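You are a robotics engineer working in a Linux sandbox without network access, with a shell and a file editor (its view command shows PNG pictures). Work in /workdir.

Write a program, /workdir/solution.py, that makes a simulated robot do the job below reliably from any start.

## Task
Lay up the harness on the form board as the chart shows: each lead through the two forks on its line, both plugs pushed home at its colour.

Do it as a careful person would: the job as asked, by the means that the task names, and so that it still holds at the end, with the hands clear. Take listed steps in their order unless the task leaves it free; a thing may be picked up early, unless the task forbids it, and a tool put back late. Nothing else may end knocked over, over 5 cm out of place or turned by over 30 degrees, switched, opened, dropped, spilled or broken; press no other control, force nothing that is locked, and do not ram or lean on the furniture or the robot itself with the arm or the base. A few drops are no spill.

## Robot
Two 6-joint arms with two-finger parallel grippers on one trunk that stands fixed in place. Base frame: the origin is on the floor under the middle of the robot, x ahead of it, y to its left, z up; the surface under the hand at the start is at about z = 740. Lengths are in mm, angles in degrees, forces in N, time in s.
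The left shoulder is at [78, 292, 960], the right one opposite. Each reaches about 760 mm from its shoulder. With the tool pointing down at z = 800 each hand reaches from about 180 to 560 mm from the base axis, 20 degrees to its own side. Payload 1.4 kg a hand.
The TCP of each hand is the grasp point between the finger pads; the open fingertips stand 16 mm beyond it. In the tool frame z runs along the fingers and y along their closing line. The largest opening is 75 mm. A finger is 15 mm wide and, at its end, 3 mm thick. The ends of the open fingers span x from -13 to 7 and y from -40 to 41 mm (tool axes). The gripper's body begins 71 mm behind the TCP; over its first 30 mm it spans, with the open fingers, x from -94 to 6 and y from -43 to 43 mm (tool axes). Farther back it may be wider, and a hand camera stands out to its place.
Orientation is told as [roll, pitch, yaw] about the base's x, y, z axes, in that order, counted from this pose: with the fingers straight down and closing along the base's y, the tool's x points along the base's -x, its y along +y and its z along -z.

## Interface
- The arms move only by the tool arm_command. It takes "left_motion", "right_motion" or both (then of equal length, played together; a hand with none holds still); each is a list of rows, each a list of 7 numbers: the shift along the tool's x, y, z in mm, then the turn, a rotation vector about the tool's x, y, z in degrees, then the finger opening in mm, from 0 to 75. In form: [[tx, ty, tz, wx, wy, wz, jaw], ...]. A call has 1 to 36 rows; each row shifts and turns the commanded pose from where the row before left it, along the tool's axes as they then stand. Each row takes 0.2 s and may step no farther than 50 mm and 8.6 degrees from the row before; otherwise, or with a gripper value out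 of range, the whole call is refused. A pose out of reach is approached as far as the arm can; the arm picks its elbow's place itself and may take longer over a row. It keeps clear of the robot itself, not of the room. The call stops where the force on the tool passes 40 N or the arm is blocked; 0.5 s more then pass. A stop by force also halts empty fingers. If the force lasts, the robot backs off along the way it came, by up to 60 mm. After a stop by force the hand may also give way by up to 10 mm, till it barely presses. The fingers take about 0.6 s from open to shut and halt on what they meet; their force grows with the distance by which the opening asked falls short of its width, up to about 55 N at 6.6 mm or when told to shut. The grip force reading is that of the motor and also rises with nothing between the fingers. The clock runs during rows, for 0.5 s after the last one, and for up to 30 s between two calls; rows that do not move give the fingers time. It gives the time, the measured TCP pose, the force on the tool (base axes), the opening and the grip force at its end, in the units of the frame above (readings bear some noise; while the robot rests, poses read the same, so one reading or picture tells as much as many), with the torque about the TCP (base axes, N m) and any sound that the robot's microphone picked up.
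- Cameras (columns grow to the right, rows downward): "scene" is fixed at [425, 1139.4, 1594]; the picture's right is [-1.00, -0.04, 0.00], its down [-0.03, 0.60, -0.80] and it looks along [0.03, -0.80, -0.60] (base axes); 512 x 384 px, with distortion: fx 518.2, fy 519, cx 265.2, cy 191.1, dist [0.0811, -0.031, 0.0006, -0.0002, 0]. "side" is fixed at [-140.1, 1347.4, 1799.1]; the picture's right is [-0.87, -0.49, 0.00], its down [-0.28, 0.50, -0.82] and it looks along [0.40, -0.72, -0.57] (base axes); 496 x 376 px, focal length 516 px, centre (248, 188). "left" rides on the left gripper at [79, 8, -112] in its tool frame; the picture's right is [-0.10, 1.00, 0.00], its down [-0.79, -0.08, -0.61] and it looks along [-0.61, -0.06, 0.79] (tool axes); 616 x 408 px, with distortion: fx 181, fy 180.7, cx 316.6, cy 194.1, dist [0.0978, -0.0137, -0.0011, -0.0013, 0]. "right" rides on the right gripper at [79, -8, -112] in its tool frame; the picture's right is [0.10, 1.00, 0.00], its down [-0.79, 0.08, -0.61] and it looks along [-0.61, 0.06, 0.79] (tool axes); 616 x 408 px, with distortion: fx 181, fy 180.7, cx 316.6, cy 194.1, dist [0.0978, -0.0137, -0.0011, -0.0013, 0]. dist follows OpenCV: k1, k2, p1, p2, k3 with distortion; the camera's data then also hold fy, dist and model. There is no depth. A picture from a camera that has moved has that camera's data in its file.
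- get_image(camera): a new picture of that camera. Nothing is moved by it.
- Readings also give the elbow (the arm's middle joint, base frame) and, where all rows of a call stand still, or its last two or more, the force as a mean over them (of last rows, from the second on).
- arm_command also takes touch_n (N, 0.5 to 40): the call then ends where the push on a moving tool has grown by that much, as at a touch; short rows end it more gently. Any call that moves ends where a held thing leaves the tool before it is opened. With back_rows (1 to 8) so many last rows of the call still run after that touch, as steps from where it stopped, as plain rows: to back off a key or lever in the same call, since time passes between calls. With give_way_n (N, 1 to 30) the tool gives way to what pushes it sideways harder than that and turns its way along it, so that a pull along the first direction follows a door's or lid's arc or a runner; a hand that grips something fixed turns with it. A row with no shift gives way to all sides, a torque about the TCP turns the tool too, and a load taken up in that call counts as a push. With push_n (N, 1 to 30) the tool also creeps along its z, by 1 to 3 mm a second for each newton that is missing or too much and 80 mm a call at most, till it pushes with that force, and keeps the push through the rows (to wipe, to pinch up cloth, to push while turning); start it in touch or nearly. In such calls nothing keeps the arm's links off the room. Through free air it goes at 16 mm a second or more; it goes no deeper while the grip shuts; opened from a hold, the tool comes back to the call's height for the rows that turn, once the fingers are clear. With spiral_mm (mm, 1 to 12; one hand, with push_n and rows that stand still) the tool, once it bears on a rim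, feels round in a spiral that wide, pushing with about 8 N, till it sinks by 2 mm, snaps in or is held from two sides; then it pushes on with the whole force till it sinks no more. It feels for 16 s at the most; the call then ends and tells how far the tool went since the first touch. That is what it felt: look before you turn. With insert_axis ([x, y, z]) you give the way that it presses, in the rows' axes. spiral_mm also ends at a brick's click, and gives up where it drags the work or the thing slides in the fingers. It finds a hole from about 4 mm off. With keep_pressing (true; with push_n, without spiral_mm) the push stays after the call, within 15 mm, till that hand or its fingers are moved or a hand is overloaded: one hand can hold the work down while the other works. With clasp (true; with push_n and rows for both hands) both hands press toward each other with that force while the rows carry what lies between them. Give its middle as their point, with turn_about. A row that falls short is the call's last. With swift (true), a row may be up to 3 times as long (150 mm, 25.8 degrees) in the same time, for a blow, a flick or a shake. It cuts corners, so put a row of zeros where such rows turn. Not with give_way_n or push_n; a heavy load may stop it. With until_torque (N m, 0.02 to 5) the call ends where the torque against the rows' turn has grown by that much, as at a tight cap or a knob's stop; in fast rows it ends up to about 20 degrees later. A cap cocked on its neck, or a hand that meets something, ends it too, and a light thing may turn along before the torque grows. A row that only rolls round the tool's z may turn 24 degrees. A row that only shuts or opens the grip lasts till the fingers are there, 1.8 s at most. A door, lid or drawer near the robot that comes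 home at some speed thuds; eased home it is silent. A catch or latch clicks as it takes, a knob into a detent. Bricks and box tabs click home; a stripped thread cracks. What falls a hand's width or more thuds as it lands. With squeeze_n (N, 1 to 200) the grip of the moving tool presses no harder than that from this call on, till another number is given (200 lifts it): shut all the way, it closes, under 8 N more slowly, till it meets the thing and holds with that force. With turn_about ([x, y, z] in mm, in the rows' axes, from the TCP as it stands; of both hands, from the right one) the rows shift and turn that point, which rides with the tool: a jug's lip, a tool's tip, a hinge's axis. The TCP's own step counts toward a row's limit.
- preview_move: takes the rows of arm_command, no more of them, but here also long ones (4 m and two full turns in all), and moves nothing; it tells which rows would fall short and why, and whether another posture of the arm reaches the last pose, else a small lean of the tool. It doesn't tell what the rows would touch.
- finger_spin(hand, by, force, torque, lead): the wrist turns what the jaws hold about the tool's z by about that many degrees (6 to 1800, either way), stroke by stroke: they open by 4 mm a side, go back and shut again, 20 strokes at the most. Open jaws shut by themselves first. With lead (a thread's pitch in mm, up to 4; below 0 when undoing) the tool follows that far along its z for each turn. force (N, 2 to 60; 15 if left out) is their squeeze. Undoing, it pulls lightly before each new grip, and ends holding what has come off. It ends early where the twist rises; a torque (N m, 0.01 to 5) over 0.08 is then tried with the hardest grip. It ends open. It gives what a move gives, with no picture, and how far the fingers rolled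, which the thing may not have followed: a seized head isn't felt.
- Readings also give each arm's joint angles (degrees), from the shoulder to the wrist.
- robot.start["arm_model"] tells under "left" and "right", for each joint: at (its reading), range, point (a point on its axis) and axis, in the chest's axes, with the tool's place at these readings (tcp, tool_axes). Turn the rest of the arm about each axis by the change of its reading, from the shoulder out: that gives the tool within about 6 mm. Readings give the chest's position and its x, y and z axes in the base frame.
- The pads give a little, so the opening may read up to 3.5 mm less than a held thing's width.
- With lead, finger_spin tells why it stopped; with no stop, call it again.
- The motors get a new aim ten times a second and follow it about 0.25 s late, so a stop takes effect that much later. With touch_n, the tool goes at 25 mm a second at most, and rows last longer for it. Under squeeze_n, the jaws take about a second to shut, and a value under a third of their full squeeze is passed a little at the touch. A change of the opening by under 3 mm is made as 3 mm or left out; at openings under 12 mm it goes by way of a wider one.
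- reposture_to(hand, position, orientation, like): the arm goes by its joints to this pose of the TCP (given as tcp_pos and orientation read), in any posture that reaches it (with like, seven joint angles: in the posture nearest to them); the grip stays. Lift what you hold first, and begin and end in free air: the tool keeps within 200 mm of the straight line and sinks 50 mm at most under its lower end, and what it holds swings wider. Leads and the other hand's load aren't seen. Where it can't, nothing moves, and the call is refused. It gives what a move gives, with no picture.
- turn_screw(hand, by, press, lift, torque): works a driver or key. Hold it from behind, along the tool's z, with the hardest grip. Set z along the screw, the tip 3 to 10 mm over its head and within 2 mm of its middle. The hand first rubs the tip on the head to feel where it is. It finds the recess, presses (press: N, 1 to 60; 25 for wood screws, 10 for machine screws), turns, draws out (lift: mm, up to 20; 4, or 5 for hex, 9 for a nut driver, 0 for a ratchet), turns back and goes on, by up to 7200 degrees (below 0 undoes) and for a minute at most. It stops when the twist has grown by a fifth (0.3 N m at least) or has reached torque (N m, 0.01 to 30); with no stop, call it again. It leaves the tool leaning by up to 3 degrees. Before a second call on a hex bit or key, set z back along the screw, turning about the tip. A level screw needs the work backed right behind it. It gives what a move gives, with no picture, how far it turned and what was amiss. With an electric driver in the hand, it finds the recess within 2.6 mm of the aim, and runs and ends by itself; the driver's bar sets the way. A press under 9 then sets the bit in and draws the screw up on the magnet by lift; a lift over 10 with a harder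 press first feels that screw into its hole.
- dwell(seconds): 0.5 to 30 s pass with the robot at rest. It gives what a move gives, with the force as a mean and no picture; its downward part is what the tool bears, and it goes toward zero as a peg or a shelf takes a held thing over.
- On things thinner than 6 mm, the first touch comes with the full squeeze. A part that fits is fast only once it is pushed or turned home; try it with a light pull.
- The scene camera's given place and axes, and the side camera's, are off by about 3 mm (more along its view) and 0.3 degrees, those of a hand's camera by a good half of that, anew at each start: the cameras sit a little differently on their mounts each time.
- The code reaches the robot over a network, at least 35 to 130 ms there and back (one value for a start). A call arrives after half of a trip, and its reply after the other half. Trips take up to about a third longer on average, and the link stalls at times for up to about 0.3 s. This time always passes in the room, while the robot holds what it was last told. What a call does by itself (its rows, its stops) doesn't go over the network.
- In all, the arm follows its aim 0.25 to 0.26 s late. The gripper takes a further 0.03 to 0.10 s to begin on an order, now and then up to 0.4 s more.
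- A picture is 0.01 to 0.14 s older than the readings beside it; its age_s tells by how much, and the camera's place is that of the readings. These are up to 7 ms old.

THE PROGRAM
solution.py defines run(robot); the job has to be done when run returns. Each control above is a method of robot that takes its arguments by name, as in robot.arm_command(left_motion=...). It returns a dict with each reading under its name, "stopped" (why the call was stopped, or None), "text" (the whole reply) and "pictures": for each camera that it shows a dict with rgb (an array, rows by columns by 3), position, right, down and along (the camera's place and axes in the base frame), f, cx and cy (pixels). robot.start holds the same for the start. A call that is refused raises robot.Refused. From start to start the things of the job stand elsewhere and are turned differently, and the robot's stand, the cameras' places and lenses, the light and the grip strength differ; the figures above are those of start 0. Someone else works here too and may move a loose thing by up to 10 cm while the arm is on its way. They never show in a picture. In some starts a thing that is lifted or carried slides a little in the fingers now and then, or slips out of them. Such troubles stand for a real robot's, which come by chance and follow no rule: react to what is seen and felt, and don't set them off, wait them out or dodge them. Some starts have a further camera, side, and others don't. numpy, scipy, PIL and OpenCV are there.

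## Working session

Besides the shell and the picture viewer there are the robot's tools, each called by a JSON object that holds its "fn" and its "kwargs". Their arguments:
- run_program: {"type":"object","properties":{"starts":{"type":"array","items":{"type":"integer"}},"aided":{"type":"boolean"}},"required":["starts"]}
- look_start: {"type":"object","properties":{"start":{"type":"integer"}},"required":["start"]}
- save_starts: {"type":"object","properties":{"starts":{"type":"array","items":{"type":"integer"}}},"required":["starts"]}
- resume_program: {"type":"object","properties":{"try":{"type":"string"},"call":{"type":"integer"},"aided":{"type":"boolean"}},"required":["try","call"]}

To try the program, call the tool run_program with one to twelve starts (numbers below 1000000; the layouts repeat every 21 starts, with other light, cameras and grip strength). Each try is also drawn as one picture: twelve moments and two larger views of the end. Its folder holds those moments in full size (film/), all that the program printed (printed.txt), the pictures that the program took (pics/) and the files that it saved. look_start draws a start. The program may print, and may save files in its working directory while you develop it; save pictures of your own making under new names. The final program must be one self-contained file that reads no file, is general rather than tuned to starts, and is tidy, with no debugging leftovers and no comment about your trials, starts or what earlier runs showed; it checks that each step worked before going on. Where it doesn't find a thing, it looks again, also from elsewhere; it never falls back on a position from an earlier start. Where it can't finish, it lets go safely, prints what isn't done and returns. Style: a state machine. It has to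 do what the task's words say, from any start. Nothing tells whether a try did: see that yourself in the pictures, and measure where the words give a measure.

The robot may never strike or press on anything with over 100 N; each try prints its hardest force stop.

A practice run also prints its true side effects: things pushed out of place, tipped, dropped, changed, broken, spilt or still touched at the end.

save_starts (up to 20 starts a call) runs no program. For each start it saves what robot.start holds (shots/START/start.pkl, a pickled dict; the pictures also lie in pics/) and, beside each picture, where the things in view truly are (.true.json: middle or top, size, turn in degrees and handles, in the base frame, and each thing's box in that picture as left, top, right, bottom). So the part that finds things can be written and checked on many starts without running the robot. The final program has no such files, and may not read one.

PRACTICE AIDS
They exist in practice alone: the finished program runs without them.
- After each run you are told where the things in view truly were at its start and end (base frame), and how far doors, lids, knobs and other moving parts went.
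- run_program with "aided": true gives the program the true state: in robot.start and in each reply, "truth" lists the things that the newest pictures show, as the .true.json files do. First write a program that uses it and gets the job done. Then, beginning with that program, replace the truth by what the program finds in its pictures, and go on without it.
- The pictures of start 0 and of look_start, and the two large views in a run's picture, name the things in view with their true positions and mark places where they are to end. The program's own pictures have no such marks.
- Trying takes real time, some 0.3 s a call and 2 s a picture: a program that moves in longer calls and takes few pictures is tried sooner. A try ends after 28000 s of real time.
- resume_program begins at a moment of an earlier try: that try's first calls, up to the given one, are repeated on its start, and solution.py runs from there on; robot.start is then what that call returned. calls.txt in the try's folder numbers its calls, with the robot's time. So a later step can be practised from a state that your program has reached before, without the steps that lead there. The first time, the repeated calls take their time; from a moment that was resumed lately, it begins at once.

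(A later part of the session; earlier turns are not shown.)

```bash
cd /workdir; cat src/a_*.py src/b_*.py src/c_*.py
```

```text
import itertools

import cv2
import numpy as np
from scipy.spatial.transform import Rotation

# ---------------------------------------------------------------- poses (4 x 4, mm and degrees)

X, Y, Z = np.eye(3)
DOWN = np.diag([-1.0, 1.0, -1.0])


def turn(vector):
    """Rotation matrix of a rotation vector in degrees."""
    return cv2.Rodrigues(np.radians(np.asarray(vector, float)))[0]


def turn_of(matrix):
    return np.degrees(Rotation.from_matrix(matrix).as_rotvec())


def pose(position=(0, 0, 0), rotation=np.eye(3)):
    out = np.eye(4)
    out[:3, :3], out[:3, 3] = rotation, position
    return out


def inv(t):
    return pose(-t[:3, :3].T @ t[:3, 3], t[:3, :3].T)


def apply(t, points):
    return np.asarray(points, float) @ t[:3, :3].T + t[:3, 3]


def shifted(t, shift):
    return pose(t[:3, 3] + shift, t[:3, :3])


def nudged(t, step):
    """The pose shifted by step[:3] and turned about its own origin by step[3:], in outer axes."""
    return pose(t[:3, 3] + step[:3], turn(step[3:]) @ t[:3, :3])


def step_between(a, b):
    """The step that nudges a to b."""
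    return np.r_[b[:3, 3] - a[:3, 3], turn_of(b[:3, :3] @ a[:3, :3].T)]


def norm(v):
    return np.linalg.norm(v, axis=-1)


def unit(v):
    v = np.asarray(v, float)
    return v / np.maximum(norm(v), 1e-9)[..., None]


def ray_hits_boxes(origins, directions, boxes, reach=np.inf):
    """Whether each ray meets one of the axis-parallel boxes (n, 2, 3) within reach times its direction."""
    d = np.where(np.abs(directions) < 1e-9, 1e-9, directions)[:, None]
    o = np.broadcast_to(origins, directions.shape)[:, None]
    t0, t1 = (boxes[None, :, 0] - o) / d, (boxes[None, :, 1] - o) / d
    enter, leave = np.minimum(t0, t1).max(2), np.maximum(t0, t1).min(2)
    return ((leave > np.maximum(enter, 0)) & (enter < reach)).any(1)


# ---------------------------------------------------------------- the arms' kinematics

JOINT_RANGE = np.array([[-148, 173], [-88, 118], [2, 175], [-88, 88], [2, 178], [-118, 118]], float)
SHOULDER_OUT, UPPER_ARM, FOREARM, WRIST = 20.0, 264.0, np.array([245.0, 0, 60.0]), 74.0
HAND = np.array([-44.0, 0, -166.3])
FOREARM_LENGTH = float(norm(FOREARM))
FOREARM_ANGLE = float(np.degrees(np.arctan2(FOREARM[2], FOREARM[0])))
FULL_STRETCH = UPPER_ARM + FOREARM_LENGTH
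FINGERTIP, FINGER_EDGE, WIDEST = 16.0, 5.5, 75.0


class Chain:
    """Forward and inverse kinematics of one arm."""

    def __init__(self, base, mirror):
        self.base, self.mirror = np.asarray(base, float), mirror

    def frames(self, q):
        """Points and axes of the six joints, and the tool's pose."""
        m = self.mirror
        axes = (m * Z, Y, Y, Y, -m * X, -m * Z)
        links = (SHOULDER_OUT * X, UPPER_ARM * Z, FOREARM, -WRIST * Z, 0 * Z, HAND)
        p, r, points, directions = self.base, np.eye(3), [], []
        for axis, angle, link in zip(axes, q - np.array([0, 0, 90, 90, 90, 0]), links):
            points.append(p)
            directions.append(r @ axis)
            r = r @ turn(axis * angle)
            p = p + r @ link
        return np.array(points), np.array(directions), pose(p, r @ DOWN)

    def forward(self, q):
        return self.frames(q)[2]

    def jacobian(self, q, point=None):
        """Motion of a point on the tool (mm) and the tool's turn (degrees) for a degree of each joint."""
        points, axes, tool = self.frames(q)
        point = tool[:3, 3] if point is None else point
        return np.hstack([np.radians(np.cross(axes, point - points)), axes]).T

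    def solve(self, tool):
        """Joint angles for a pose, and how far the wrist stands from the shoulder."""
        r = tool[:3, :3] @ DOWN
        wrist = tool[:3, 3] - r @ HAND - self.base
        heading = np.degrees(np.arctan2(wrist[1], wrist[0]))
        back = turn(-heading * Z)
        m = back @ r
        pitch, side, roll = np.degrees([np.arctan2(m[0, 2], m[2, 2]), -np.arcsin(np.clip(m[1, 2], -1, 1)),
                                        np.arctan2(m[1, 0], m[1, 1])])
        w = back @ wrist + turn(pitch * Y) @ (WRIST * Z) - SHOULDER_OUT * X
        stretch = np.hypot(w[0], w[2])
        cosine = (stretch ** 2 - UPPER_ARM ** 2 - FOREARM_LENGTH ** 2) / (2 * UPPER_ARM * FOREARM_LENGTH)
        bend = np.arccos(np.clip(cosine, -1, 1))
        lead = np.arctan2(FOREARM_LENGTH * np.sin(bend), UPPER_ARM + FOREARM_LENGTH * np.cos(bend))
        q2, q3 = np.degrees(np.arctan2(w[0], w[2]) - lead), np.degrees(bend) + FOREARM_ANGLE
        return np.array([self.mirror * heading, q2, q3, pitch + 180 - q2 - q3,
                         90 - self.mirror * side, -self.mirror * roll]), stretch

    def margin(self, tool):
        """How well a pose lies in reach: the least travel that a joint, or the stretched arm, has to spare."""
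        q, stretch = self.solve(tool)
        return min((FULL_STRETCH - stretch) / 2.5, np.min(q - JOINT_RANGE[:, 0]), np.min(JOINT_RANGE[:, 1] - q))


# ---------------------------------------------------------------- the form board and the plugs
# Board frame: origin in the middle of the board's top, y along it towards the socket strip.

COLOURS = ("red", "green", "blue", "yellow")
BOARD_HALF = np.array([104.8, 329.6])
BOARD_THICKNESS = 12.0
HOUSING_HEIGHT, HOUSING_DEPTH, HOUSING_HALF_WIDTH, STRIP_HALF_WIDTH = 38.0, 34.0, 20.0, 88.0
HOLE_HEIGHT, HOLE_HALF = 20.0, (7.3, 4.7)
FORKS = np.array([[0.0, 120.0], [40.0, -20.0], [-40.0, -20.0]])
# For each line: its socket in the strip, its second fork, its single socket, and its offset in the forks.
LINES = {"red": ((22, 269.8), 1, (78, -170.2), 5.0), "blue": ((-66, 269.8), 1, (28, -280.2), 1.6),
         "yellow": ((66, 269.8), 2, (-26, -260.2), -1.7), "green": ((-22, 269.8), 2, (-78, -150.2), -5.3)}
HOUSINGS = np.array([[(-STRIP_HALF_WIDTH, 269.8, 0), (STRIP_HALF_WIDTH, 269.8 + HOUSING_DEPTH, HOUSING_HEIGHT)]]
                    + [[(x - HOUSING_HALF_WIDTH, y - HOUSING_DEPTH, 0), (x + HOUSING_HALF_WIDTH, y, HOUSING_HEIGHT)]
                       for _, _, (x, y), _ in LINES.values()])

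# Plug frame: origin in the middle of the body, y towards the nose, z through the broad face.
BODY_HALF, NOSE_LENGTH = np.array([10.0, 14.0, 7.5]), 12.0
BOOT, NOSE_TIP = -(BODY_HALF[1] + 4) * Y, (BODY_HALF[1] + NOSE_LENGTH) * Y
# The body, the nose up to its chamfer, and the boot; and the dark face of the nose's tip.
PLUG_BOXES = np.array([[-BODY_HALF, BODY_HALF], [(-7, 14, -4.5), (7, 24.5, 4.5)], [(-4.5, -28, -4.5), (4.5, -14, 4.5)]])
BODY_ROUNDING, NOSE_ROUNDING, TIP_HALF = 1.4, 0.1, (4.0, 2.5)
# From the middle of one plug's body to the other's.
LEAD_LENGTH = {"red": 486.0, "green": 466.0, "blue": 611.0, "yellow": 591.0}


def board_marks():
    """Points on the board's lines and edges: place, way along, way to the marked side, kind, colour."""
    marks = []

    def stroke(a, b, side, kind, colour, count, margin):
        a, b = np.asarray(a, float), np.asarray(b, float)
        for t in np.linspace(margin, 1 - margin, count):
            marks.append((a + (b - a) * t, unit(b - a), side, kind, colour))

    def rectangle(middle, u, v, inward, kind, colour, counts, margin=0.2):
        for a, b, count in ((u, v, counts[0]), (-u, v, counts[0]), (v, u, counts[1]), (-v, u, counts[1])):
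            stroke(middle + a - b, middle + a + b, -inward * unit(a), kind, colour, count, margin)

    rectangle(0 * Z, BOARD_HALF[0] * X, BOARD_HALF[1] * Y, 1, "rim", "white", (60, 24), 0.02)
    for colour, (a, fork, b, offset) in LINES.items():
        line = [a, (a[0], a[1] - 36), FORKS[0] + (offset, 0), FORKS[fork] + (0.9 * offset, 0), (b[0], b[1] + 36), b]
        for i, (count, margin) in enumerate(((4, 0.15), (10, 0.22), (10, 0.18), (12, 0.15), (4, 0.15))):
            stroke([*line[i], 0], [*line[i + 1], 0], X, "line", colour, count, margin)
        for (x, y), way in ((a, 1), (b, -1)):
            rectangle(np.array([x, y + 11.2 * way, HOUSING_HEIGHT + 0.3]), 13.05 * X, 9.1 * Y, 1, "label", colour, (5, 7))
            rectangle(np.array([x, y, HOLE_HEIGHT]), HOLE_HALF[0] * X, HOLE_HALF[1] * Z, -1, "hole", "grey", (3, 3))
    for fork, angle in itertools.product(FORKS, np.arange(16) * 22.5 + 11):
        out = turn(angle * Z) @ X
        marks.append((np.r_[fork, 0.8] + 16 * out, np.cross(Z, out), out, "foot", "white"))
    return [np.array(column) for column in zip(*marks)]


MARK_POINT, MARK_ALONG, MARK_SIDE, MARK_KIND, MARK_COLOUR = board_marks()


# ---------------------------------------------------------------- pictures

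def sample(image, points):
    """Bilinear values of an image at pixel positions of any shape (..., 2)."""
    flat = np.asarray(points, np.float32).reshape(-1, 2)
    count = len(flat)
    grid = np.resize(flat, (count // 1000 + 1, 1000, 2)) if count else np.zeros((1, 1, 2), np.float32)
    values = cv2.remap(image, grid, None, cv2.INTER_LINEAR, borderMode=cv2.BORDER_REPLICATE)
    return values.reshape(-1, *image.shape[2:])[:count].reshape(*np.shape(points)[:-1], *image.shape[2:])


def best_peaks(response, offsets, floor, spread):
    """For each row the strongest peak near offset 0: its offset, and whether there is one."""
    mid, before, after = response[:, 1:-1], response[:, :-2], response[:, 2:]
    worth = np.where((mid >= before) & (mid > after) & (mid > np.reshape(floor, (-1, 1))), mid, 0)
    worth = worth * np.exp(-0.5 * (offsets[1:-1] / spread) ** 2)
    i, rows = worth.argmax(1), np.arange(len(worth))
    b, m, a = before[rows, i], mid[rows, i], after[rows, i]
    fine = 0.5 * (b - a) / np.minimum(b - 2 * m + a, -1e-9)
    return offsets[i + 1] + np.clip(fine, -1, 1) * (offsets[1] - offsets[0]), worth[rows, i] > 0


def robust_step(residuals, state, centre, weights, scale):
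    """One Gauss-Newton step on residuals(state), drawn towards centre; gives the new state and its covariance."""
    r = residuals(state)
    jac = np.stack([(residuals(state + 0.01 * e) - r) / 0.01 for e in np.eye(len(state))], 1)
    w = 4 / (1 + (r / scale) ** 2) ** 2
    covariance = np.linalg.inv(jac.T @ (jac * w[:, None]) + np.diag(weights))
    return state - covariance @ (jac.T @ (w * r) + weights * (state - centre)), covariance


class View:
    """A picture with its camera. The camera's pose (x right, y down, z along) is refined against the board."""

    def __init__(self, picture, white=None):
        u, _, vt = np.linalg.svd(np.array([picture["right"], picture["down"], picture["along"]], float).T)
        self.camera = pose(picture["position"], u @ vt)
        self.focal = np.array([picture["f"], picture.get("fy", picture["f"])], float)
        self.centre = np.array([picture["cx"], picture["cy"]], float)
        self.dist = np.asarray(picture.get("dist", np.zeros(5)), float)
        rgb = np.asarray(picture["rgb"], np.float32)
        self.size = np.array(rgb.shape[1::-1])
        if white is None:
            least = rgb.min(2)
            white = np.median(rgb[least >= np.percentile(least, 97)], 0)
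        self.white = white
        self.raw, self.rgb = rgb, rgb / np.asarray(white, np.float32)
        r, g, b = self.rgb.transpose(2, 0, 1)
        self.maps = {"red": np.maximum(0, r - g - 0.25 * np.maximum(g - b, 0)) / 0.6,
                     "green": np.maximum(0, g - r - 0.4 * np.maximum(b - g, 0)) / 0.35,
                     "blue": np.maximum(0, b - g - 0.08) / 0.4,
                     "yellow": np.maximum(0, np.minimum(r, g) - b) / 0.65,
                     "white": self.rgb.min(2), "grey": self.rgb.mean(2)}
        self.blocked, self.fingers = np.zeros(rgb.shape[:2], bool), np.zeros(rgb.shape[:2], np.float32)
        self.purities = {}

    def purity(self, colour):
        """From 0 to 1, how surely each pixel has a lead's colour, be it lit or shaded."""
        if colour not in self.purities:
            r, g, b = self.rgb.transpose(2, 0, 1)
            lead, low, high = {"red": (r - np.maximum(g, b) - 2 * np.maximum(g - b - 0.05, 0), 0.2, 0.45),
                               "green": (g - np.maximum(r, b), 0.1, 0.3),
                               "blue": (b - np.maximum(r, g), 0.27, 0.42),
                               "yellow": (np.minimum(r, g) - b - np.abs(r - 1.1 * g), 0.15, 0.4)}[colour]
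            self.purities[colour] = np.clip((lead / (self.rgb.max(2) + 0.06) - low) / (high - low), 0, 1)
        return self.purities[colour]

    def project(self, points, camera=None):
        camera = self.camera if camera is None else camera
        q = (np.asarray(points, float) - camera[:3, 3]) @ camera[:3, :3]
        depth = np.maximum(q[..., 2], 1e-3)
        x, y = np.clip(q[..., 0] / depth, -3, 3), np.clip(q[..., 1] / depth, -3, 3)
        k1, k2, p1, p2, k3 = self.dist
        r2 = x * x + y * y
        radial = 1 + r2 * (k1 + r2 * (k2 + r2 * k3))
        uv = np.stack([x * radial + 2 * p1 * x * y + p2 * (r2 + 2 * x * x),
                       y * radial + p1 * (r2 + 2 * y * y) + 2 * p2 * x * y], -1) * self.focal + self.centre
        corner = np.sum((self.size / 2 / self.focal) ** 2)
        return np.where(((q[..., 2] < 5) | (r2 > 1.2 * corner))[..., None], -1e3, uv)

    def rays(self, pixels):
        matrix = np.array([[self.focal[0], 0, self.centre[0]], [0, self.focal[1], self.centre[1]], [0, 0, 1]])
        xy = cv2.undistortPoints(np.asarray(pixels, float).reshape(-1, 1, 2), matrix, self.dist)[:, 0]
        return np.c_[xy, np.ones(len(xy))] @ self.camera[:3, :3].T

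    def open_at(self, pixels, border=3):
        """Whether pixels lie in the picture and clear of the robot."""
        inside = np.all((pixels > border) & (pixels < self.size - 1 - border), -1)
        u, v = np.moveaxis(np.clip(np.round(pixels), 0, self.size - 1).astype(int), -1, 0)
        return inside & ~self.blocked[v, u]

    def block_gripper(self):
        """Marks the hand's own dark fingers and body in a hand camera's picture."""
        zone = np.zeros(self.blocked.shape, np.uint8)
        outline = np.array([(-62, -32), (62, -32), (168, 70), (100, 215), (-100, 215), (-168, 70)])
        cv2.fillPoly(zone, [np.round(outline * self.focal / 181 + self.centre).astype(np.int32)], 1)
        smooth = cv2.blur(self.rgb, (3, 3))
        dark = (smooth.max(2) < 0.36) & (np.ptp(smooth, axis=2) < 0.06)
        self.fingers = cv2.morphologyEx(zone & dark, cv2.MORPH_OPEN, np.ones((3, 3), np.uint8)).astype(np.float32)
        self.blocked = cv2.dilate(self.fingers.astype(np.uint8), np.ones((5, 5), np.uint8)) > 0

    # ---- the board

    def match_board(self, camera, span):
        """Looks across each visible mark for its line or edge. The camera is given in the board's frame."""
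        uv = self.project(MARK_POINT, camera)
        along = unit(self.project(MARK_POINT + MARK_ALONG, camera) - uv)
        normal = along[:, ::-1] * (-1, 1)
        scale = np.sum((self.project(MARK_POINT + MARK_SIDE, camera) - uv) * normal, 1)
        normal, scale = normal * np.sign(scale)[:, None], np.abs(scale)
        sight = camera[:3, 3] - MARK_POINT
        use = self.open_at(uv) & (scale > 0.12) & (scale < 20)
        use &= ~ray_hits_boxes(MARK_POINT, sight, HOUSINGS + [[1.0], [-1.0]], 1)
        use &= ~((MARK_KIND == "hole") & ((sight[:, 1] * MARK_POINT[:, 1] > 0) | (scale < 0.7)))
        use &= ~((MARK_KIND == "foot") & (scale < 0.6))
        index = np.flatnonzero(use)
        offsets = np.arange(-span - 4, span + 4.01, 0.5)
        points = uv[index, None] + offsets[:, None] * normal[index, None]
        profiles = np.zeros(points.shape[:2], np.float32)
        for colour in set(MARK_COLOUR[index]):
            rows = MARK_COLOUR[index] == colour
            profiles[rows] = sample(self.maps[colour], points[rows])
        is_line = MARK_KIND[index] == "line"
        inner = offsets[7:-7]
        sigma = np.where(is_line, np.clip(1.3 * scale[index], 0.75, 3), 1.0)[:, None, None]
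        s = (offsets[None, None] - inner[None, :, None]) / sigma
        kernel = np.where(is_line[:, None, None], 0.2 * (1 - s * s), 0.5 * s) * np.exp(-0.5 * s * s) / sigma
        response = np.einsum("nij,nj->ni", kernel - kernel.mean(2, keepdims=True), profiles)
        floor = np.where(is_line, 0.035, np.where(np.isin(MARK_KIND[index], ("hole", "foot")), 0.1, 0.22))
        found, ok = best_peaks(response, inner, floor, 0.8 * span)
        return index[ok], (uv[index] + found[:, None] * normal[index])[ok], normal[index][ok], len(index)

    def coarse_turn(self, frame, mount, extent):
        """The turn of the camera's carrier that lays the board's coloured marks best on their colours."""
        coloured = np.isin(MARK_COLOUR, COLOURS)
        points = (MARK_POINT + 3 * MARK_SIDE * (MARK_KIND == "label")[:, None])[coloured]
        layer = np.array([COLOURS.index(c) for c in MARK_COLOUR[coloured]])
        distance = np.stack([cv2.distanceTransform((self.maps[c] < 0.35).astype(np.uint8), cv2.DIST_L2, 3)
                             for c in COLOURS])
        best = np.zeros(3)
        for stride, count in ((2.0, int(np.ceil(extent / 2))), (1.0, 1)):
            near = np.exp(-0.5 * (np.minimum(distance, 99) / (2.5 * stride)) ** 2)
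            scores = []
            for cell in itertools.product(range(-count, count + 1), repeat=3):
                angles = best + stride * np.array(cell)
                uv = self.project(points, nudged(frame, np.r_[0, 0, 0, angles]) @ mount)
                seen = self.open_at(uv, 0)
                u, v = np.round(uv[seen]).astype(int).T
                scores.append((near[layer[seen], v, u].sum() + 0.5 * np.sum(~seen) - 0.05 * angles @ angles, *angles))
            best = np.array(max(scores)[1:])
        return best

    def fit_board(self, frame, mount, spread, start=np.zeros(6), spans=(9, 7, 5, 3, 2.5, 2.5)):
        """Refines frame (in the board's frame), which carries the camera at mount.

        Gives the step found, its covariance, and the counts of marks that fit and that should show."""
        state, weights = np.array(start, float), 1 / np.asarray(spread, float) ** 2
        covariance, fitting, shown = np.diag(1 / weights), 0, 0
        for span in spans:
            index, found, normal, shown = self.match_board(nudged(frame, state) @ mount, span)
            if len(index) < 12:
                return state, covariance, 0, shown

            def residuals(x):
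                return np.sum((self.project(MARK_POINT[index], nudged(frame, x) @ mount) - found) * normal, 1)

            for _ in range(3):
                state, covariance = robust_step(residuals, state, 0, weights, span / 2.5)
            fitting = int(np.sum(np.abs(residuals(state)) < 0.7))
        return state, covariance, fitting, shown

    # ---- plugs

    def plug_edges(self, plug, board):
        """Points (plug frame) on the plug's visible edges, their pixels, normals there, and which are creases.

        A normal points out of the outline, or across a crease towards the shaded face."""
        eye, up = apply(inv(plug), self.camera[:3, 3]), plug[2, :3]
        tip = NOSE_TIP + TIP_HALF[1] * np.sign(eye[2]) * Z
        edges = [(tip + t * X, X, Y, 0 * Y, 0, True) for t in np.linspace(-TIP_HALF[0], TIP_HALF[0], 8)]
        for (low, high), rounding, ways in zip(PLUG_BOXES, (BODY_ROUNDING, NOSE_ROUNDING), ((0, 1, 2), (1,))):
            middle, half = (low + high) / 2, (high - low) / 2
            for k, si, sj in itertools.product(ways, (-1, 1), (-1, 1)):
                ni, nj, way = si * np.eye(3)[k - 1], sj * np.eye(3)[k - 2], np.eye(3)[k]
                edge = middle + (ni + nj) * half
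                facings = np.array([ni, nj]) @ unit(eye - edge)
                inner = facings.min() > 0.2 and abs((ni - nj) @ up) > 0.5
                if inner or facings[0] * facings[1] < 0:
                    outward = (ni - nj) * np.sign((nj - ni) @ up) if inner else ni + nj
                    edges += [(edge + t * way, way, outward, ni + nj, rounding, inner)
                              for t in np.linspace(1.5 - half[k], half[k] - 1.5, int(half[k] * 0.7) + 1)]
        points, along, outward, corner, rounding, crease = map(np.array, zip(*edges))
        across = unit(np.cross(along, eye - points))
        across *= np.sign(np.sum(across * outward, 1))[:, None]
        free = ~ray_hits_boxes(points + 1.5 * unit(eye - points), eye - points, PLUG_BOXES)
        for gap in (0.5, 2.0):
            free &= crease | ~ray_hits_boxes(eye, points + gap * across - eye, PLUG_BOXES)
        points = points + rounding[:, None] * np.where(crease[:, None], -0.3 * corner, across - corner)
        on_board = apply(inv(board) @ plug, points)
        free &= ~ray_hits_boxes(on_board, apply(inv(board), self.camera[:3, 3]) - on_board, HOUSINGS + [[-1.5], [1.5]], 1)
        uv = self.project(apply(plug, points))
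        normal = unit(self.project(apply(plug, points + along)) - uv)[:, ::-1] * (-1, 1)
        normal *= np.sign(np.sum((self.project(apply(plug, points + across)) - uv) * normal, 1))[:, None]
        free &= np.all((uv > 3) & (uv < self.size - 4), 1)
        for side in (-1.5, 1.5):
            free &= sample(self.fingers, uv + side * normal) < 0.5 + (side > 0)
        return points[free], uv[free], normal[free], crease[free]

    def match_plug(self, plug, board, colour, span):
        """Looks across the plug's outline for the edge of its colour, and across its creases for a step of shade."""
        points, uv, normal, crease = self.plug_edges(plug, board)
        uv = uv + 0.7 * normal * ~crease[:, None]
        offsets = np.arange(-span - 3, span + 3.01, 0.5)
        lines = uv[:, None] + offsets[:, None] * normal[:, None]
        pure = sample(self.purity(colour), lines)
        s = offsets[None] - offsets[5:-5, None]
        falling = (-0.5 * s * np.exp(-0.5 * s * s)).T
        shading = np.log(sample(self.rgb, lines).max(2) + 0.1) @ (-s * np.exp(-s * s)).T
        shading *= pure @ np.abs(falling) > np.where(points[:, 1:2] < NOSE_TIP[1], 1.3, 0.7)
        response = np.where(crease[:, None], 3 * shading, pure @ falling)
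        found, ok = best_peaks(response, offsets[5:-5], 0.35, 0.8 * span)
        edge = uv + found[:, None] * normal
        close = np.arange(-2.5, 2.51, 0.25)
        for _ in range(3):
            colours = sample(self.rgb, edge[:, None] + close[:, None] * normal[:, None])
            own, other = colours[:, :3].mean(1), colours[:, -3:].mean(1)
            share = np.einsum("nij,nj->ni", colours - other[:, None], own - other) / (norm(own - other)[:, None] ** 2 + 1e-6)
            edge += (np.clip((np.clip(share, -0.1, 1.1).mean(1) - 0.5) * 5.25, -1, 1) * ~crease)[:, None] * normal
        ok &= ~crease | (span < 5)
        return points[ok], edge[ok], normal[ok], ~crease[ok], np.sum(~crease)

    def fit_plug(self, board, colour, guess, spread, pivot=np.zeros(3), spans=(8, 6, 4, 3, 2.5, 2.5)):
        """Refines a plug's pose by its edges, within spread along and about its own axes through pivot.

        Gives the pose and the share of the outline that fits."""
        def moved(x):
            return guess @ nudged(pose(pivot), x[:6]) @ pose(-pivot)

        state, weights, share = np.zeros(7), 1 / np.r_[spread, 0.6] ** 2, 0.0
        for span in spans:
            points, found, normal, outline, shown = self.match_plug(moved(state), board, colour, span)
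            if np.sum(outline) < 8:
                return guess, 0.0

            def residuals(x):
                return np.sum((self.project(apply(moved(x), points)) - found) * normal, 1) + x[6] * outline

            for _ in range(3):
                state, _ = robust_step(residuals, state, 0, weights, span / 2.2)
            share = np.sum(np.abs(residuals(state)[outline]) < 0.8) / max(shown, 20)
        return moved(state), share


def fingertips(views, mount, opening):
    """The point between the open fingers' tips (tool frame), or None unless both have shown against the board."""
    brightest, view, pixels, zoom = np.max([v.maps["grey"] for v in views], 0), views[0], [], 4
    window = np.stack(np.meshgrid(np.arange(-12 * zoom, 12 * zoom), np.arange(-8 * zoom, 12 * zoom)), -1) / zoom
    for side in (-1, 1):
        grid = view.project([FINGER_EDGE, side * (opening / 2 + 1.5), FINGERTIP], mount) + window
        patch = sample(brightest, grid)
        ground = np.median(patch[:8 * zoom])
        finger = patch < (ground + patch.min()) / 2
        top = len(finger) - np.argmax(finger[::-1].sum(1) < 2 * zoom)
        tip = finger[top:top + 3 * zoom]
        if ground < 0.6 or len(tip) < 3 * zoom or np.ptp(np.nonzero(tip)[1]) > 8 * zoom:
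            return None
        pixels.append(grid[top:top + 3 * zoom][tip].mean(0))
    rays = view.rays(pixels) @ view.camera[:3, :3] @ mount[:3, :3].T
    lengths = np.linalg.lstsq(np.c_[-rays[0], rays[1]], (opening + 1.5) * Y, rcond=None)[0]
    return mount[:3, 3] + lengths @ rays / 2
```

```bash
cd /workdir; cat src/d_*.py src/e_*.py
```

```text
# ---------------------------------------------------------------- the arms

CAMERA_MOUNT = {"left": pose((79.2, 8.1, -112.3), turn((-28.46, -31.37, 91.75))),
                "right": pose((78.6, -8.0, -112.5), turn((-30.59, -27.72, 81.12)))}
# Where fingertips() puts the tips when a camera sits exactly on its mount.
TIPS_SEEN = np.array([6.5, 0.0, 9.0])
# N m for a radian, and the share of a joint's give that its motor doesn't read.
JOINT_STIFFNESS = np.array([73.0, 73.0, 73.0, 9.5, 9.5, 9.5])
JOINT_FLEX = np.array([0.1, 0.1, 0.1, 0.055, 0.055, 0.055])
# How far friction lets each joint trail its command, in degrees.
JOINT_PLAY = np.array([0.16, 0.75, 0.36, 0.25, 0.33, 0.25])


class PoseError:
    """Gaussian-process estimate of the step from a hand's read pose to its true one, learnt from board sightings."""

    def __init__(self, chain):
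        self.chain, self.sightings, self.weights = chain, [], None

    def describe(self, read, moment):
        q = self.chain.solve(read)[0]
        jac = self.chain.jacobian(q)
        basis = np.zeros((6, 21))
        basis[3:, :6] = 2.0 * jac[3:]
        basis[:, 6:12] = 0.3 * jac
        basis[:3, 12:15], basis[3:, 15:18] = 8.0 * np.eye(3), 0.4 * np.eye(3)
        basis[:3, 18:] = 1.5 * read[:3, :3]
        place = np.r_[read[:3, 3], 150 * read[:3, 0], 250 * read[:3, 2]]
        return basis, place, moment

    @staticmethod
    def kernel(first, second):
        (basis_a, place_a, time_a), (basis_b, place_b, time_b) = (map(np.array, zip(*s)) for s in (first, second))
        far = norm(place_a[:, None] - place_b[None])
        smooth = np.exp(-0.5 * (far / 250) ** 2)
        local = np.exp(-far / 60 - np.abs(time_a[:, None] - time_b[None]) / 12)
        return (basis_a.reshape(-1, 21) @ basis_b.reshape(-1, 21).T
                + np.kron(smooth, np.diag([4, 4, 4, 0.5, 0.5, 0.5])) + np.kron(local, np.diag([1, 1, 1, 0.1, 0.1, 0.1])))

    def add(self, read, moment, step, covariance):
        self.sightings.append((self.describe(read, moment), step, covariance))
        if len(self.sightings) > 36:
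            places = np.array([s[0][1] for s in self.sightings])
            gaps = norm(places[:, None] - places[None]) + 1e6 * np.tri(len(places))
            del self.sightings[int(gaps[:-6].min(1).argmin())]
        self.known = [s[0] for s in self.sightings]
        gram = self.kernel(self.known, self.known)
        for i, (_, _, noise) in enumerate(self.sightings):
            gram[6 * i:6 * i + 6, 6 * i:6 * i + 6] += noise + 1e-4 * np.eye(6)
        self.inverse = np.linalg.inv(gram)
        self.weights = self.inverse @ np.concatenate([s[1] for s in self.sightings])

    def predict(self, read, moment, with_spread=False):
        here = [self.describe(read, moment)]
        if self.weights is None:
            step, covariance = np.zeros(6), self.kernel(here, here)
        else:
            link = self.kernel(here, self.known)
            step = link @ self.weights
            covariance = self.kernel(here, here) - link @ self.inverse @ link.T if with_spread else None
        return (step, np.sqrt(np.abs(np.diag(covariance)))) if with_spread else step


class Arm:
    """One arm: what it reads, what it was last told, and where its tool truly is."""

    def __init__(self, side, start):
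        joints = start["arm_model"][side]["point"]
        base = np.array(start["chest position"]) + [joints[0][0], joints[0][1], joints[1][2]]
        self.side, self.mount, self.outward = side, CAMERA_MOUNT[side], Y if side == "left" else -Y
        self.chain = Chain(base, 1 if side == "right" else -1)
        self.error = PoseError(self.chain)
        self.take(start)
        self.command, self.jaw = self.read, WIDEST
        self.sag, self.sense = np.zeros(6), np.zeros(6)

    def take(self, reply):
        angles = Rotation.from_euler("xyz", reply[self.side + "_orientation"], degrees=True)
        self.read = pose(reply[self.side + "_tcp_pos"], angles.as_matrix() @ DOWN)
        self.q = np.delete(reply[self.side + "_joint angles"], 2)
        self.force = np.array(reply[self.side + "_contact_force"])  # trace
        self.width, self.time = reply[self.side + "_gripper_width"], reply["time"]

    @property
    def tool(self):
        return nudged(self.read, self.error.predict(self.read, self.time))

    def as_read(self, tool):
        """The pose that the arm reads when its tool truly stands at the given one."""
        return nudged(tool, -self.error.predict(tool, self.time))

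    @property
    def aim(self):
        """The commanded joint angles."""
        return self.chain.solve(self.command)[0]

    def command_for(self, angles):
        low, high = (JOINT_RANGE + [0.7, -0.7]).T
        return self.chain.forward(np.clip(angles, np.maximum(low, [-360, -360, FOREARM_ANGLE + 12, -360, 0, -360]), high))

    def path(self, start, goal, count):
        """Joint angles from one read pose to another: along a straight line, or directly where that is out of reach."""
        step, shares = step_between(start, goal), np.arange(1, count + 1) / count
        q0, q1 = self.chain.solve(start)[0], self.chain.solve(goal)[0]
        poses = [nudged(start, step * share) for share in shares]
        angles = [self.chain.solve(p)[0] for p in poses]
        if np.abs(np.diff([q0] + angles, axis=0)).max() < 20 and all(self.chain.margin(p) > 1 for p in poses):
            return angles
        return [q0 + (q1 - q0) * share for share in shares]

    def course(self, angles):
        """Commands that take the joints through rows of angles, each joint led by its sag and its play."""
        commands, before = [], self.q
        for q in angles:
            moving = np.abs(q - before) > 0.15
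            self.sense, before = np.where(moving, np.sign(q - before), self.sense), np.where(moving, q, before)
            commands.append(self.command_for(q + self.sag + JOINT_PLAY * self.sense))
        return commands

    def yield_to(self, force, point):
        """How far the soft joints give (degrees) when a point of the tool presses with a force."""
        lever = self.chain.jacobian(self.q, apply(self.read, point))[:3] / np.radians(1) / 1000
        return np.degrees(lever.T @ force / JOINT_STIFFNESS)

    def joint_step(self, step, point):
        """The change of the joints that moves a point of the tool by a small step; the sticky shoulder rests."""
        weights = np.array([1, 1, 1, 0.6, 0.6, 0.6])
        jac = self.chain.jacobian(self.q, apply(self.read, point)) * weights[:, None]
        return np.linalg.solve(jac.T @ jac + np.diag([0.02, 1e4, 0.05, 0.02, 0.02, 0.02]), jac.T @ (weights * step))


class Rig:
    """The robot's two arms and its cameras."""

    def __init__(self, robot):
        self.robot = robot
        self.arms = [Arm(side, robot.start) for side in ("left", "right")]
        self.board, self.heard = None, []
        self.fixed = {name: None for name in ("scene", "side") if name in robot.start["pictures"]}

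    def play(self, paths):
        """Sends each arm its list of commanded poses; tells whether all rows ran.

        After a stop, the robot goes on from where it has come to rest."""
        length = max(len(p) for p in paths.values())
        stages = [{arm: arm.command for arm in paths}]
        for i in range(length):
            before = stages[-1]
            steps = {arm: step_between(before[arm], path[min(i, len(path) - 1)]) for arm, path in paths.items()}
            count = int(max(max(norm(s[:3]) / 48, norm(s[3:]) / 8.4) for s in steps.values())) + 1
            stages += [{arm: nudged(before[arm], steps[arm] * (k + 1) / count) for arm in paths} for k in range(count)]
        self.heard = []
        for first in range(1, len(stages), 36):
            motions = {}
            for arm in paths:
                rows = motions[arm.side + "_motion"] = []
                for stage in stages[first:first + 36]:
                    step = inv(arm.command) @ stage[arm]
                    rows.append([*step[:3, 3].tolist(), *turn_of(step[:3, :3]).tolist(), float(arm.jaw)])
                    arm.command = stage[arm]
            if not self.send(**motions):
                self.send(**{arm.side + "_motion": [[0, 0, 0, 0, 0, 0, float(arm.jaw)]] * 4 for arm in paths})
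                for arm in paths:
                    arm.command, arm.sag = arm.read, np.zeros(6)
                return False
        return True

    def send(self, **motions):
        reply = self.robot.arm_command(**motions)
        self.heard.append(reply.get("heard"))
        for arm in self.arms:
            arm.take(reply)
        return not reply["stopped"] and "out of reach" not in reply["text"]

    def move(self, *stages, stride=30.0, touching=False):
        """Takes the tools through stages, each a true pose for one arm or both; in free air, notes how they sag."""
        places = {arm: arm.read for stage in stages for arm in stage}
        angles = {arm: [] for arm in places}
        for stage in stages:
            goals = {**places, **{arm: arm.as_read(tool) for arm, tool in stage.items()}}
            steps = [step_between(places[arm], goals[arm]) for arm in places]
            count = int(max(max(norm(s[:3]), 4.5 * norm(s[3:])) for s in steps) / stride) + 1
            for arm in places:
                angles[arm] += arm.path(places[arm], goals[arm], count)
            places = goals
        done = self.play({arm: arm.course(rows + rows[-1:]) for arm, rows in angles.items()})
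        if done and not touching:
            for arm in places:
                excess = arm.aim - arm.q - JOINT_PLAY * arm.sense - arm.sag
                arm.sag = np.clip(arm.sag + excess * (0.5 if np.abs(excess).max() < 1 else 1), -6, 6)
        return done

    def travel(self, arm, tool):
        """Brings an empty hand over the fittings to a pose."""
        def raised(t):
            return shifted(t, max(0, self.board[2, 3] + 100 - t[2, 3]) * Z)

        near = norm((tool - arm.tool)[:2, 3]) < 25
        stages = [{arm: tool}] if near else [{arm: raised(arm.tool)}, {arm: raised(tool)}, {arm: tool}]
        return self.move(*stages, stride=20 if near else 40)

    def shift_joints(self, arm, *changes):
        """Turns the joints by small angles in turn, taking up the play of those that change their way."""
        aim, commands = arm.aim, []
        for change in changes:
            sense = np.where(np.abs(change) > 0.07, np.sign(change), arm.sense)
            change, arm.sense = change + 0.85 * JOINT_PLAY * (sense - arm.sense), sense
            rows = max(2, int(np.abs(change).max() / 3) + 1)
            commands += [arm.command_for(aim + change * min(1, (i + 1) / rows)) for i in range(rows + 1)]
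            aim = aim + change
        return self.play({arm: commands})

    def set_jaws(self, openings, rows=4):
        for arm, opening in openings.items():
            arm.jaw = opening
        return self.play({arm: [arm.command] * rows for arm in openings})

    def picture(self, camera):
        return View(self.robot.get_image(camera=camera)["pictures"][camera])

    def overview(self, name):
        """A picture from a fixed camera, placed as the board has shown it to stand."""
        view = self.picture(name)
        if self.fixed[name] is not None:
            view.camera = self.fixed[name]
        return view

    def shoot(self, arm):
        """A picture from a hand at rest, with the pose and the time that the arm read then."""
        for _ in range(4):
            view, before = self.picture(arm.side), arm.read
            view.read = arm.read = view.camera @ inv(CAMERA_MOUNT[arm.side])
            if norm((arm.read - before)[:3, 3]) < 1.5:
                break
            trace("moving", None, (arm.read - before)[:3, 3])
        view.time = arm.time
        view.block_gripper()
        return view

    def place(self, arm, view, loaded=False):
        """Sets a hand's picture right by the board, where that shows; an unloaded arm learns its error from it."""
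        step, spread = arm.error.predict(view.read, view.time, True)
        spread = 2 * spread + [1, 1, 1, 0.3, 0.3, 0.3]
        if loaded:
            flex = arm.chain.jacobian(arm.q) @ (JOINT_FLEX * (arm.q - arm.aim))
            step, spread = step + flex, spread + 0.3 * np.abs(flex)
        frame = inv(self.board) @ nudged(view.read, step)

        def starts():
            if spread[3:].max() < 2.5:
                yield np.zeros(6)
            yield np.r_[0, 0, 0, view.coarse_turn(frame, arm.mount, np.clip(1.5 * spread[3:].max(), 2, 8))]
            yield from (np.r_[shift, 0, 0, 0] for shift in (5 * Y, -5 * Y, 5 * X, -5 * X))

        fits = []
        for start in starts():
            fits.append(view.fit_board(frame, arm.mount, spread, start))
            if fits[-1][2] > 0.7 * fits[-1][3]:
                break
        state, covariance, fitting, shown = max(fits, key=lambda fit: fit[2] - 0.3 * fit[3])
        view.placed = fitting >= 25 and fitting > 0.5 * shown
        view.doubt = np.sqrt(covariance[2, 2]) if view.placed else spread[2] / 2
        view.counts = fitting, shown  # trace
        view.tool = self.board @ nudged(frame, state) if view.placed else nudged(view.read, step)
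        if view.placed and not loaded:
            arm.error.add(view.read, view.time, step_between(view.read, view.tool), covariance)
        view.camera = view.tool @ arm.mount
        return view

    def look(self, arm, loaded=False):
        return self.place(arm, self.shoot(arm), loaded)

    def park(self, *arms):
        """Takes empty hands out of the way, each to its own side."""
        for arm in arms:
            self.travel(arm, pose(np.array([400, 0, 930]) + 300 * arm.outward, turn(-90 * arm.outward[1] * Z) @ DOWN))


# ---------------------------------------------------------------- grips, reach and clearance

BOOT_WIDTH, FORK_HEIGHT = 7.0, 55.0
OBSTACLES = np.vstack([HOUSINGS, [[(-BOARD_HALF[0], -BOARD_HALF[1], -40), (BOARD_HALF[0], BOARD_HALF[1], 0)]],
                       [[(x - 21, y - 5, 0), (x + 21, y + 5, FORK_HEIGHT)] for x, y in FORKS]])


def hand_spheres(opening):
    """Centres (tool frame) and radii that outline the fingers, the gripper's body, its camera and its motor."""
    spheres = []
    for z in (16, 11, 5, -3, -12, -22, -33, -44, -55, -66):
        thickness = np.interp(-z, (-16, 12, 41, 66), (3, 8.5, 21, 28))
        for x, y in itertools.product(np.linspace(z - 22, FINGER_EDGE, 2 + (16 - z) // 12), (1, 0, -1)):
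            spheres.append((x, y * (opening / 2 + thickness), z, 0))
    spheres += [(x, y, -79, 8) for x in np.linspace(-86, -2, 6) for y in np.linspace(-37, 37, 5)]
    spheres += [(86, 0, -120, 38), (35, 0, -135, 25), (-44, 0, -125, 42)]
    spheres = np.array(spheres, float)
    return spheres[:, :3], spheres[:, 3]


HAND_CENTRES, HAND_RADII = hand_spheres(14)


def boot_grip(roll, tilt):
    """The tool's pose in the plug's frame: fingers shut on the round boot, their straight edge behind the body."""
    lean = np.radians([abs(roll), tilt])
    rotation = turn(roll * Y) @ turn(-tilt * X) @ np.array([[0, 1, 0], [1, 0, 0], [0, 0, -1.0]])
    beyond = (BODY_HALF[2] - 1 - (BOOT_WIDTH / 2 + 3) * np.sin(lean[0])) / np.cos(lean[0]) - 6 * abs(np.sin(lean[1]))
    edge = np.array([0, -BODY_HALF[1] - (BODY_HALF[2] if tilt > 0 else beyond) * abs(np.tan(lean[1])), 0])
    return pose(edge - rotation @ [FINGER_EDGE, 0, FINGERTIP - max(beyond, 3.5)], rotation)


def clearance(chain, board, tool):
    """How far the hand and wrist keep from the board's fittings and the table; the fingertips may come closer."""
    joints = chain.frames(chain.solve(tool)[0])[0]
    centres = apply(inv(board), np.vstack([apply(tool, HAND_CENTRES), joints[3:5], (joints[2] + 2 * joints[3]) / 3]))
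    gaps = np.maximum(OBSTACLES[:, 0] - centres[:, None], centres[:, None] - OBSTACLES[:, 1])
    distance = norm(np.maximum(gaps, 0)) + np.minimum(gaps.max(2), 0)
    lying = centres[:, 2] + BOARD_THICKNESS
    tips = np.r_[HAND_CENTRES[:, 2] > 0, False, False, False]
    on_board = gaps[:, len(HOUSINGS), :2].max(1) < -4
    distance[tips & on_board, len(HOUSINGS)] += 8
    lying[tips] += 8
    return float(np.min(np.minimum(distance.min(1), lying) - np.r_[HAND_RADII, 50, 45, 40]))


def room(arm, board, tool):
    """How comfortably an arm stands at a pose: below 0 where it can't reach or would touch something."""
    reach = arm.chain.margin(arm.as_read(tool)) - 3
    return reach if reach < 0 else min(reach, 4 * (clearance(arm.chain, board, tool) - 1.5))


def plan_grip(arm, board, plug, stops=()):
    """The easiest grip on a lying plug that also serves at the stops (plug poses): its cost and the grip, or None."""
    best, plug = None, shifted(plug, (board[2, 3] + rest_height(apply(inv(board), plug[:3, 3])) + BODY_HALF[2] - plug[2, 3]) * Z)
    rolls, tilts = range(-65, 66, 5), (0, 10, -10) if stops else range(-30, 31, 10)
    if stops:
        serving = [abs(r) for r in rolls if all(room(arm, board, stop @ boot_grip(r, 0)) > 6 for stop in stops)]
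        rolls = [r for r in rolls if abs(r) <= max(20, min(serving, default=40))]
    for cost, roll, tilt in sorted((abs(r) + max(0, abs(r) - 30) + 1.5 * abs(t), r, t) for r in rolls for t in tilts):
        if best and cost >= best[0]:
            break
        grip, rooms = boot_grip(roll, tilt), []
        for place in (plug, shifted(plug, 50 * Z), *stops):
            rooms.append(room(arm, board, place @ grip))
            if rooms[-1] < 0:
                break
        cost += 1.5 * max(0, 10 - min(rooms)) + max(0, 15 - min(rooms[2:], default=15))
        if min(rooms) >= 0 and (not best or cost < best[0]):
            best = cost, grip
    return best


def reaching(arm, point):
    """The most upright pose, with the camera to the outside, that brings a tool to a point with ease."""
    way = point - arm.chain.base
    heading = turn(np.degrees(np.arctan2(way[1], way[0])) * Z)
    tools = [pose(point, heading @ turn(-lean * Y) @ turn(-90 * arm.outward[1] * Z) @ DOWN) for lean in range(0, 140, 5)]
    return max(tools, key=lambda tool: min(arm.chain.margin(tool), 14))


def within_reach(arm, point):
    """The point itself, or the nearest one at its height that the arm reaches."""
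    for share in np.arange(1, 0.3, -0.025):
        nearer = point + (arm.chain.base - point) * (1 - share, 1 - share, 0)
        if arm.chain.margin(reaching(arm, nearer)) > 9:
            break
    return nearer


def facing(position, way):
    """A level plug's pose with its nose pointing that way."""
    return pose(position, turn(np.degrees(np.arctan2(-way[0], way[1])) * Z))


def socket_poses(colour):
    """Poses (board frame) of a lead's two plugs when they are home."""
    a, _, b, _ = LINES[colour]
    return (facing([a[0], a[1] - BODY_HALF[1], HOLE_HEIGHT], Y), facing([b[0], b[1] + BODY_HALF[1], HOLE_HEIGHT], -Y))


def laying_poses(colour):
    """Poses (board frame) of a lead's plugs that let it sag into both its forks."""
    first, second = (np.r_[FORKS[i], 0] for i in (0, LINES[colour][1]))
    inward = 4 * np.sign(second[0]) * X
    way = unit(second - first - 2 * inward)
    a = first + inward - 95 * way
    return facing(a + 42 * Z, -way), facing(a + (LEAD_LENGTH[colour] - 10) * way + 52 * Z, way)
```

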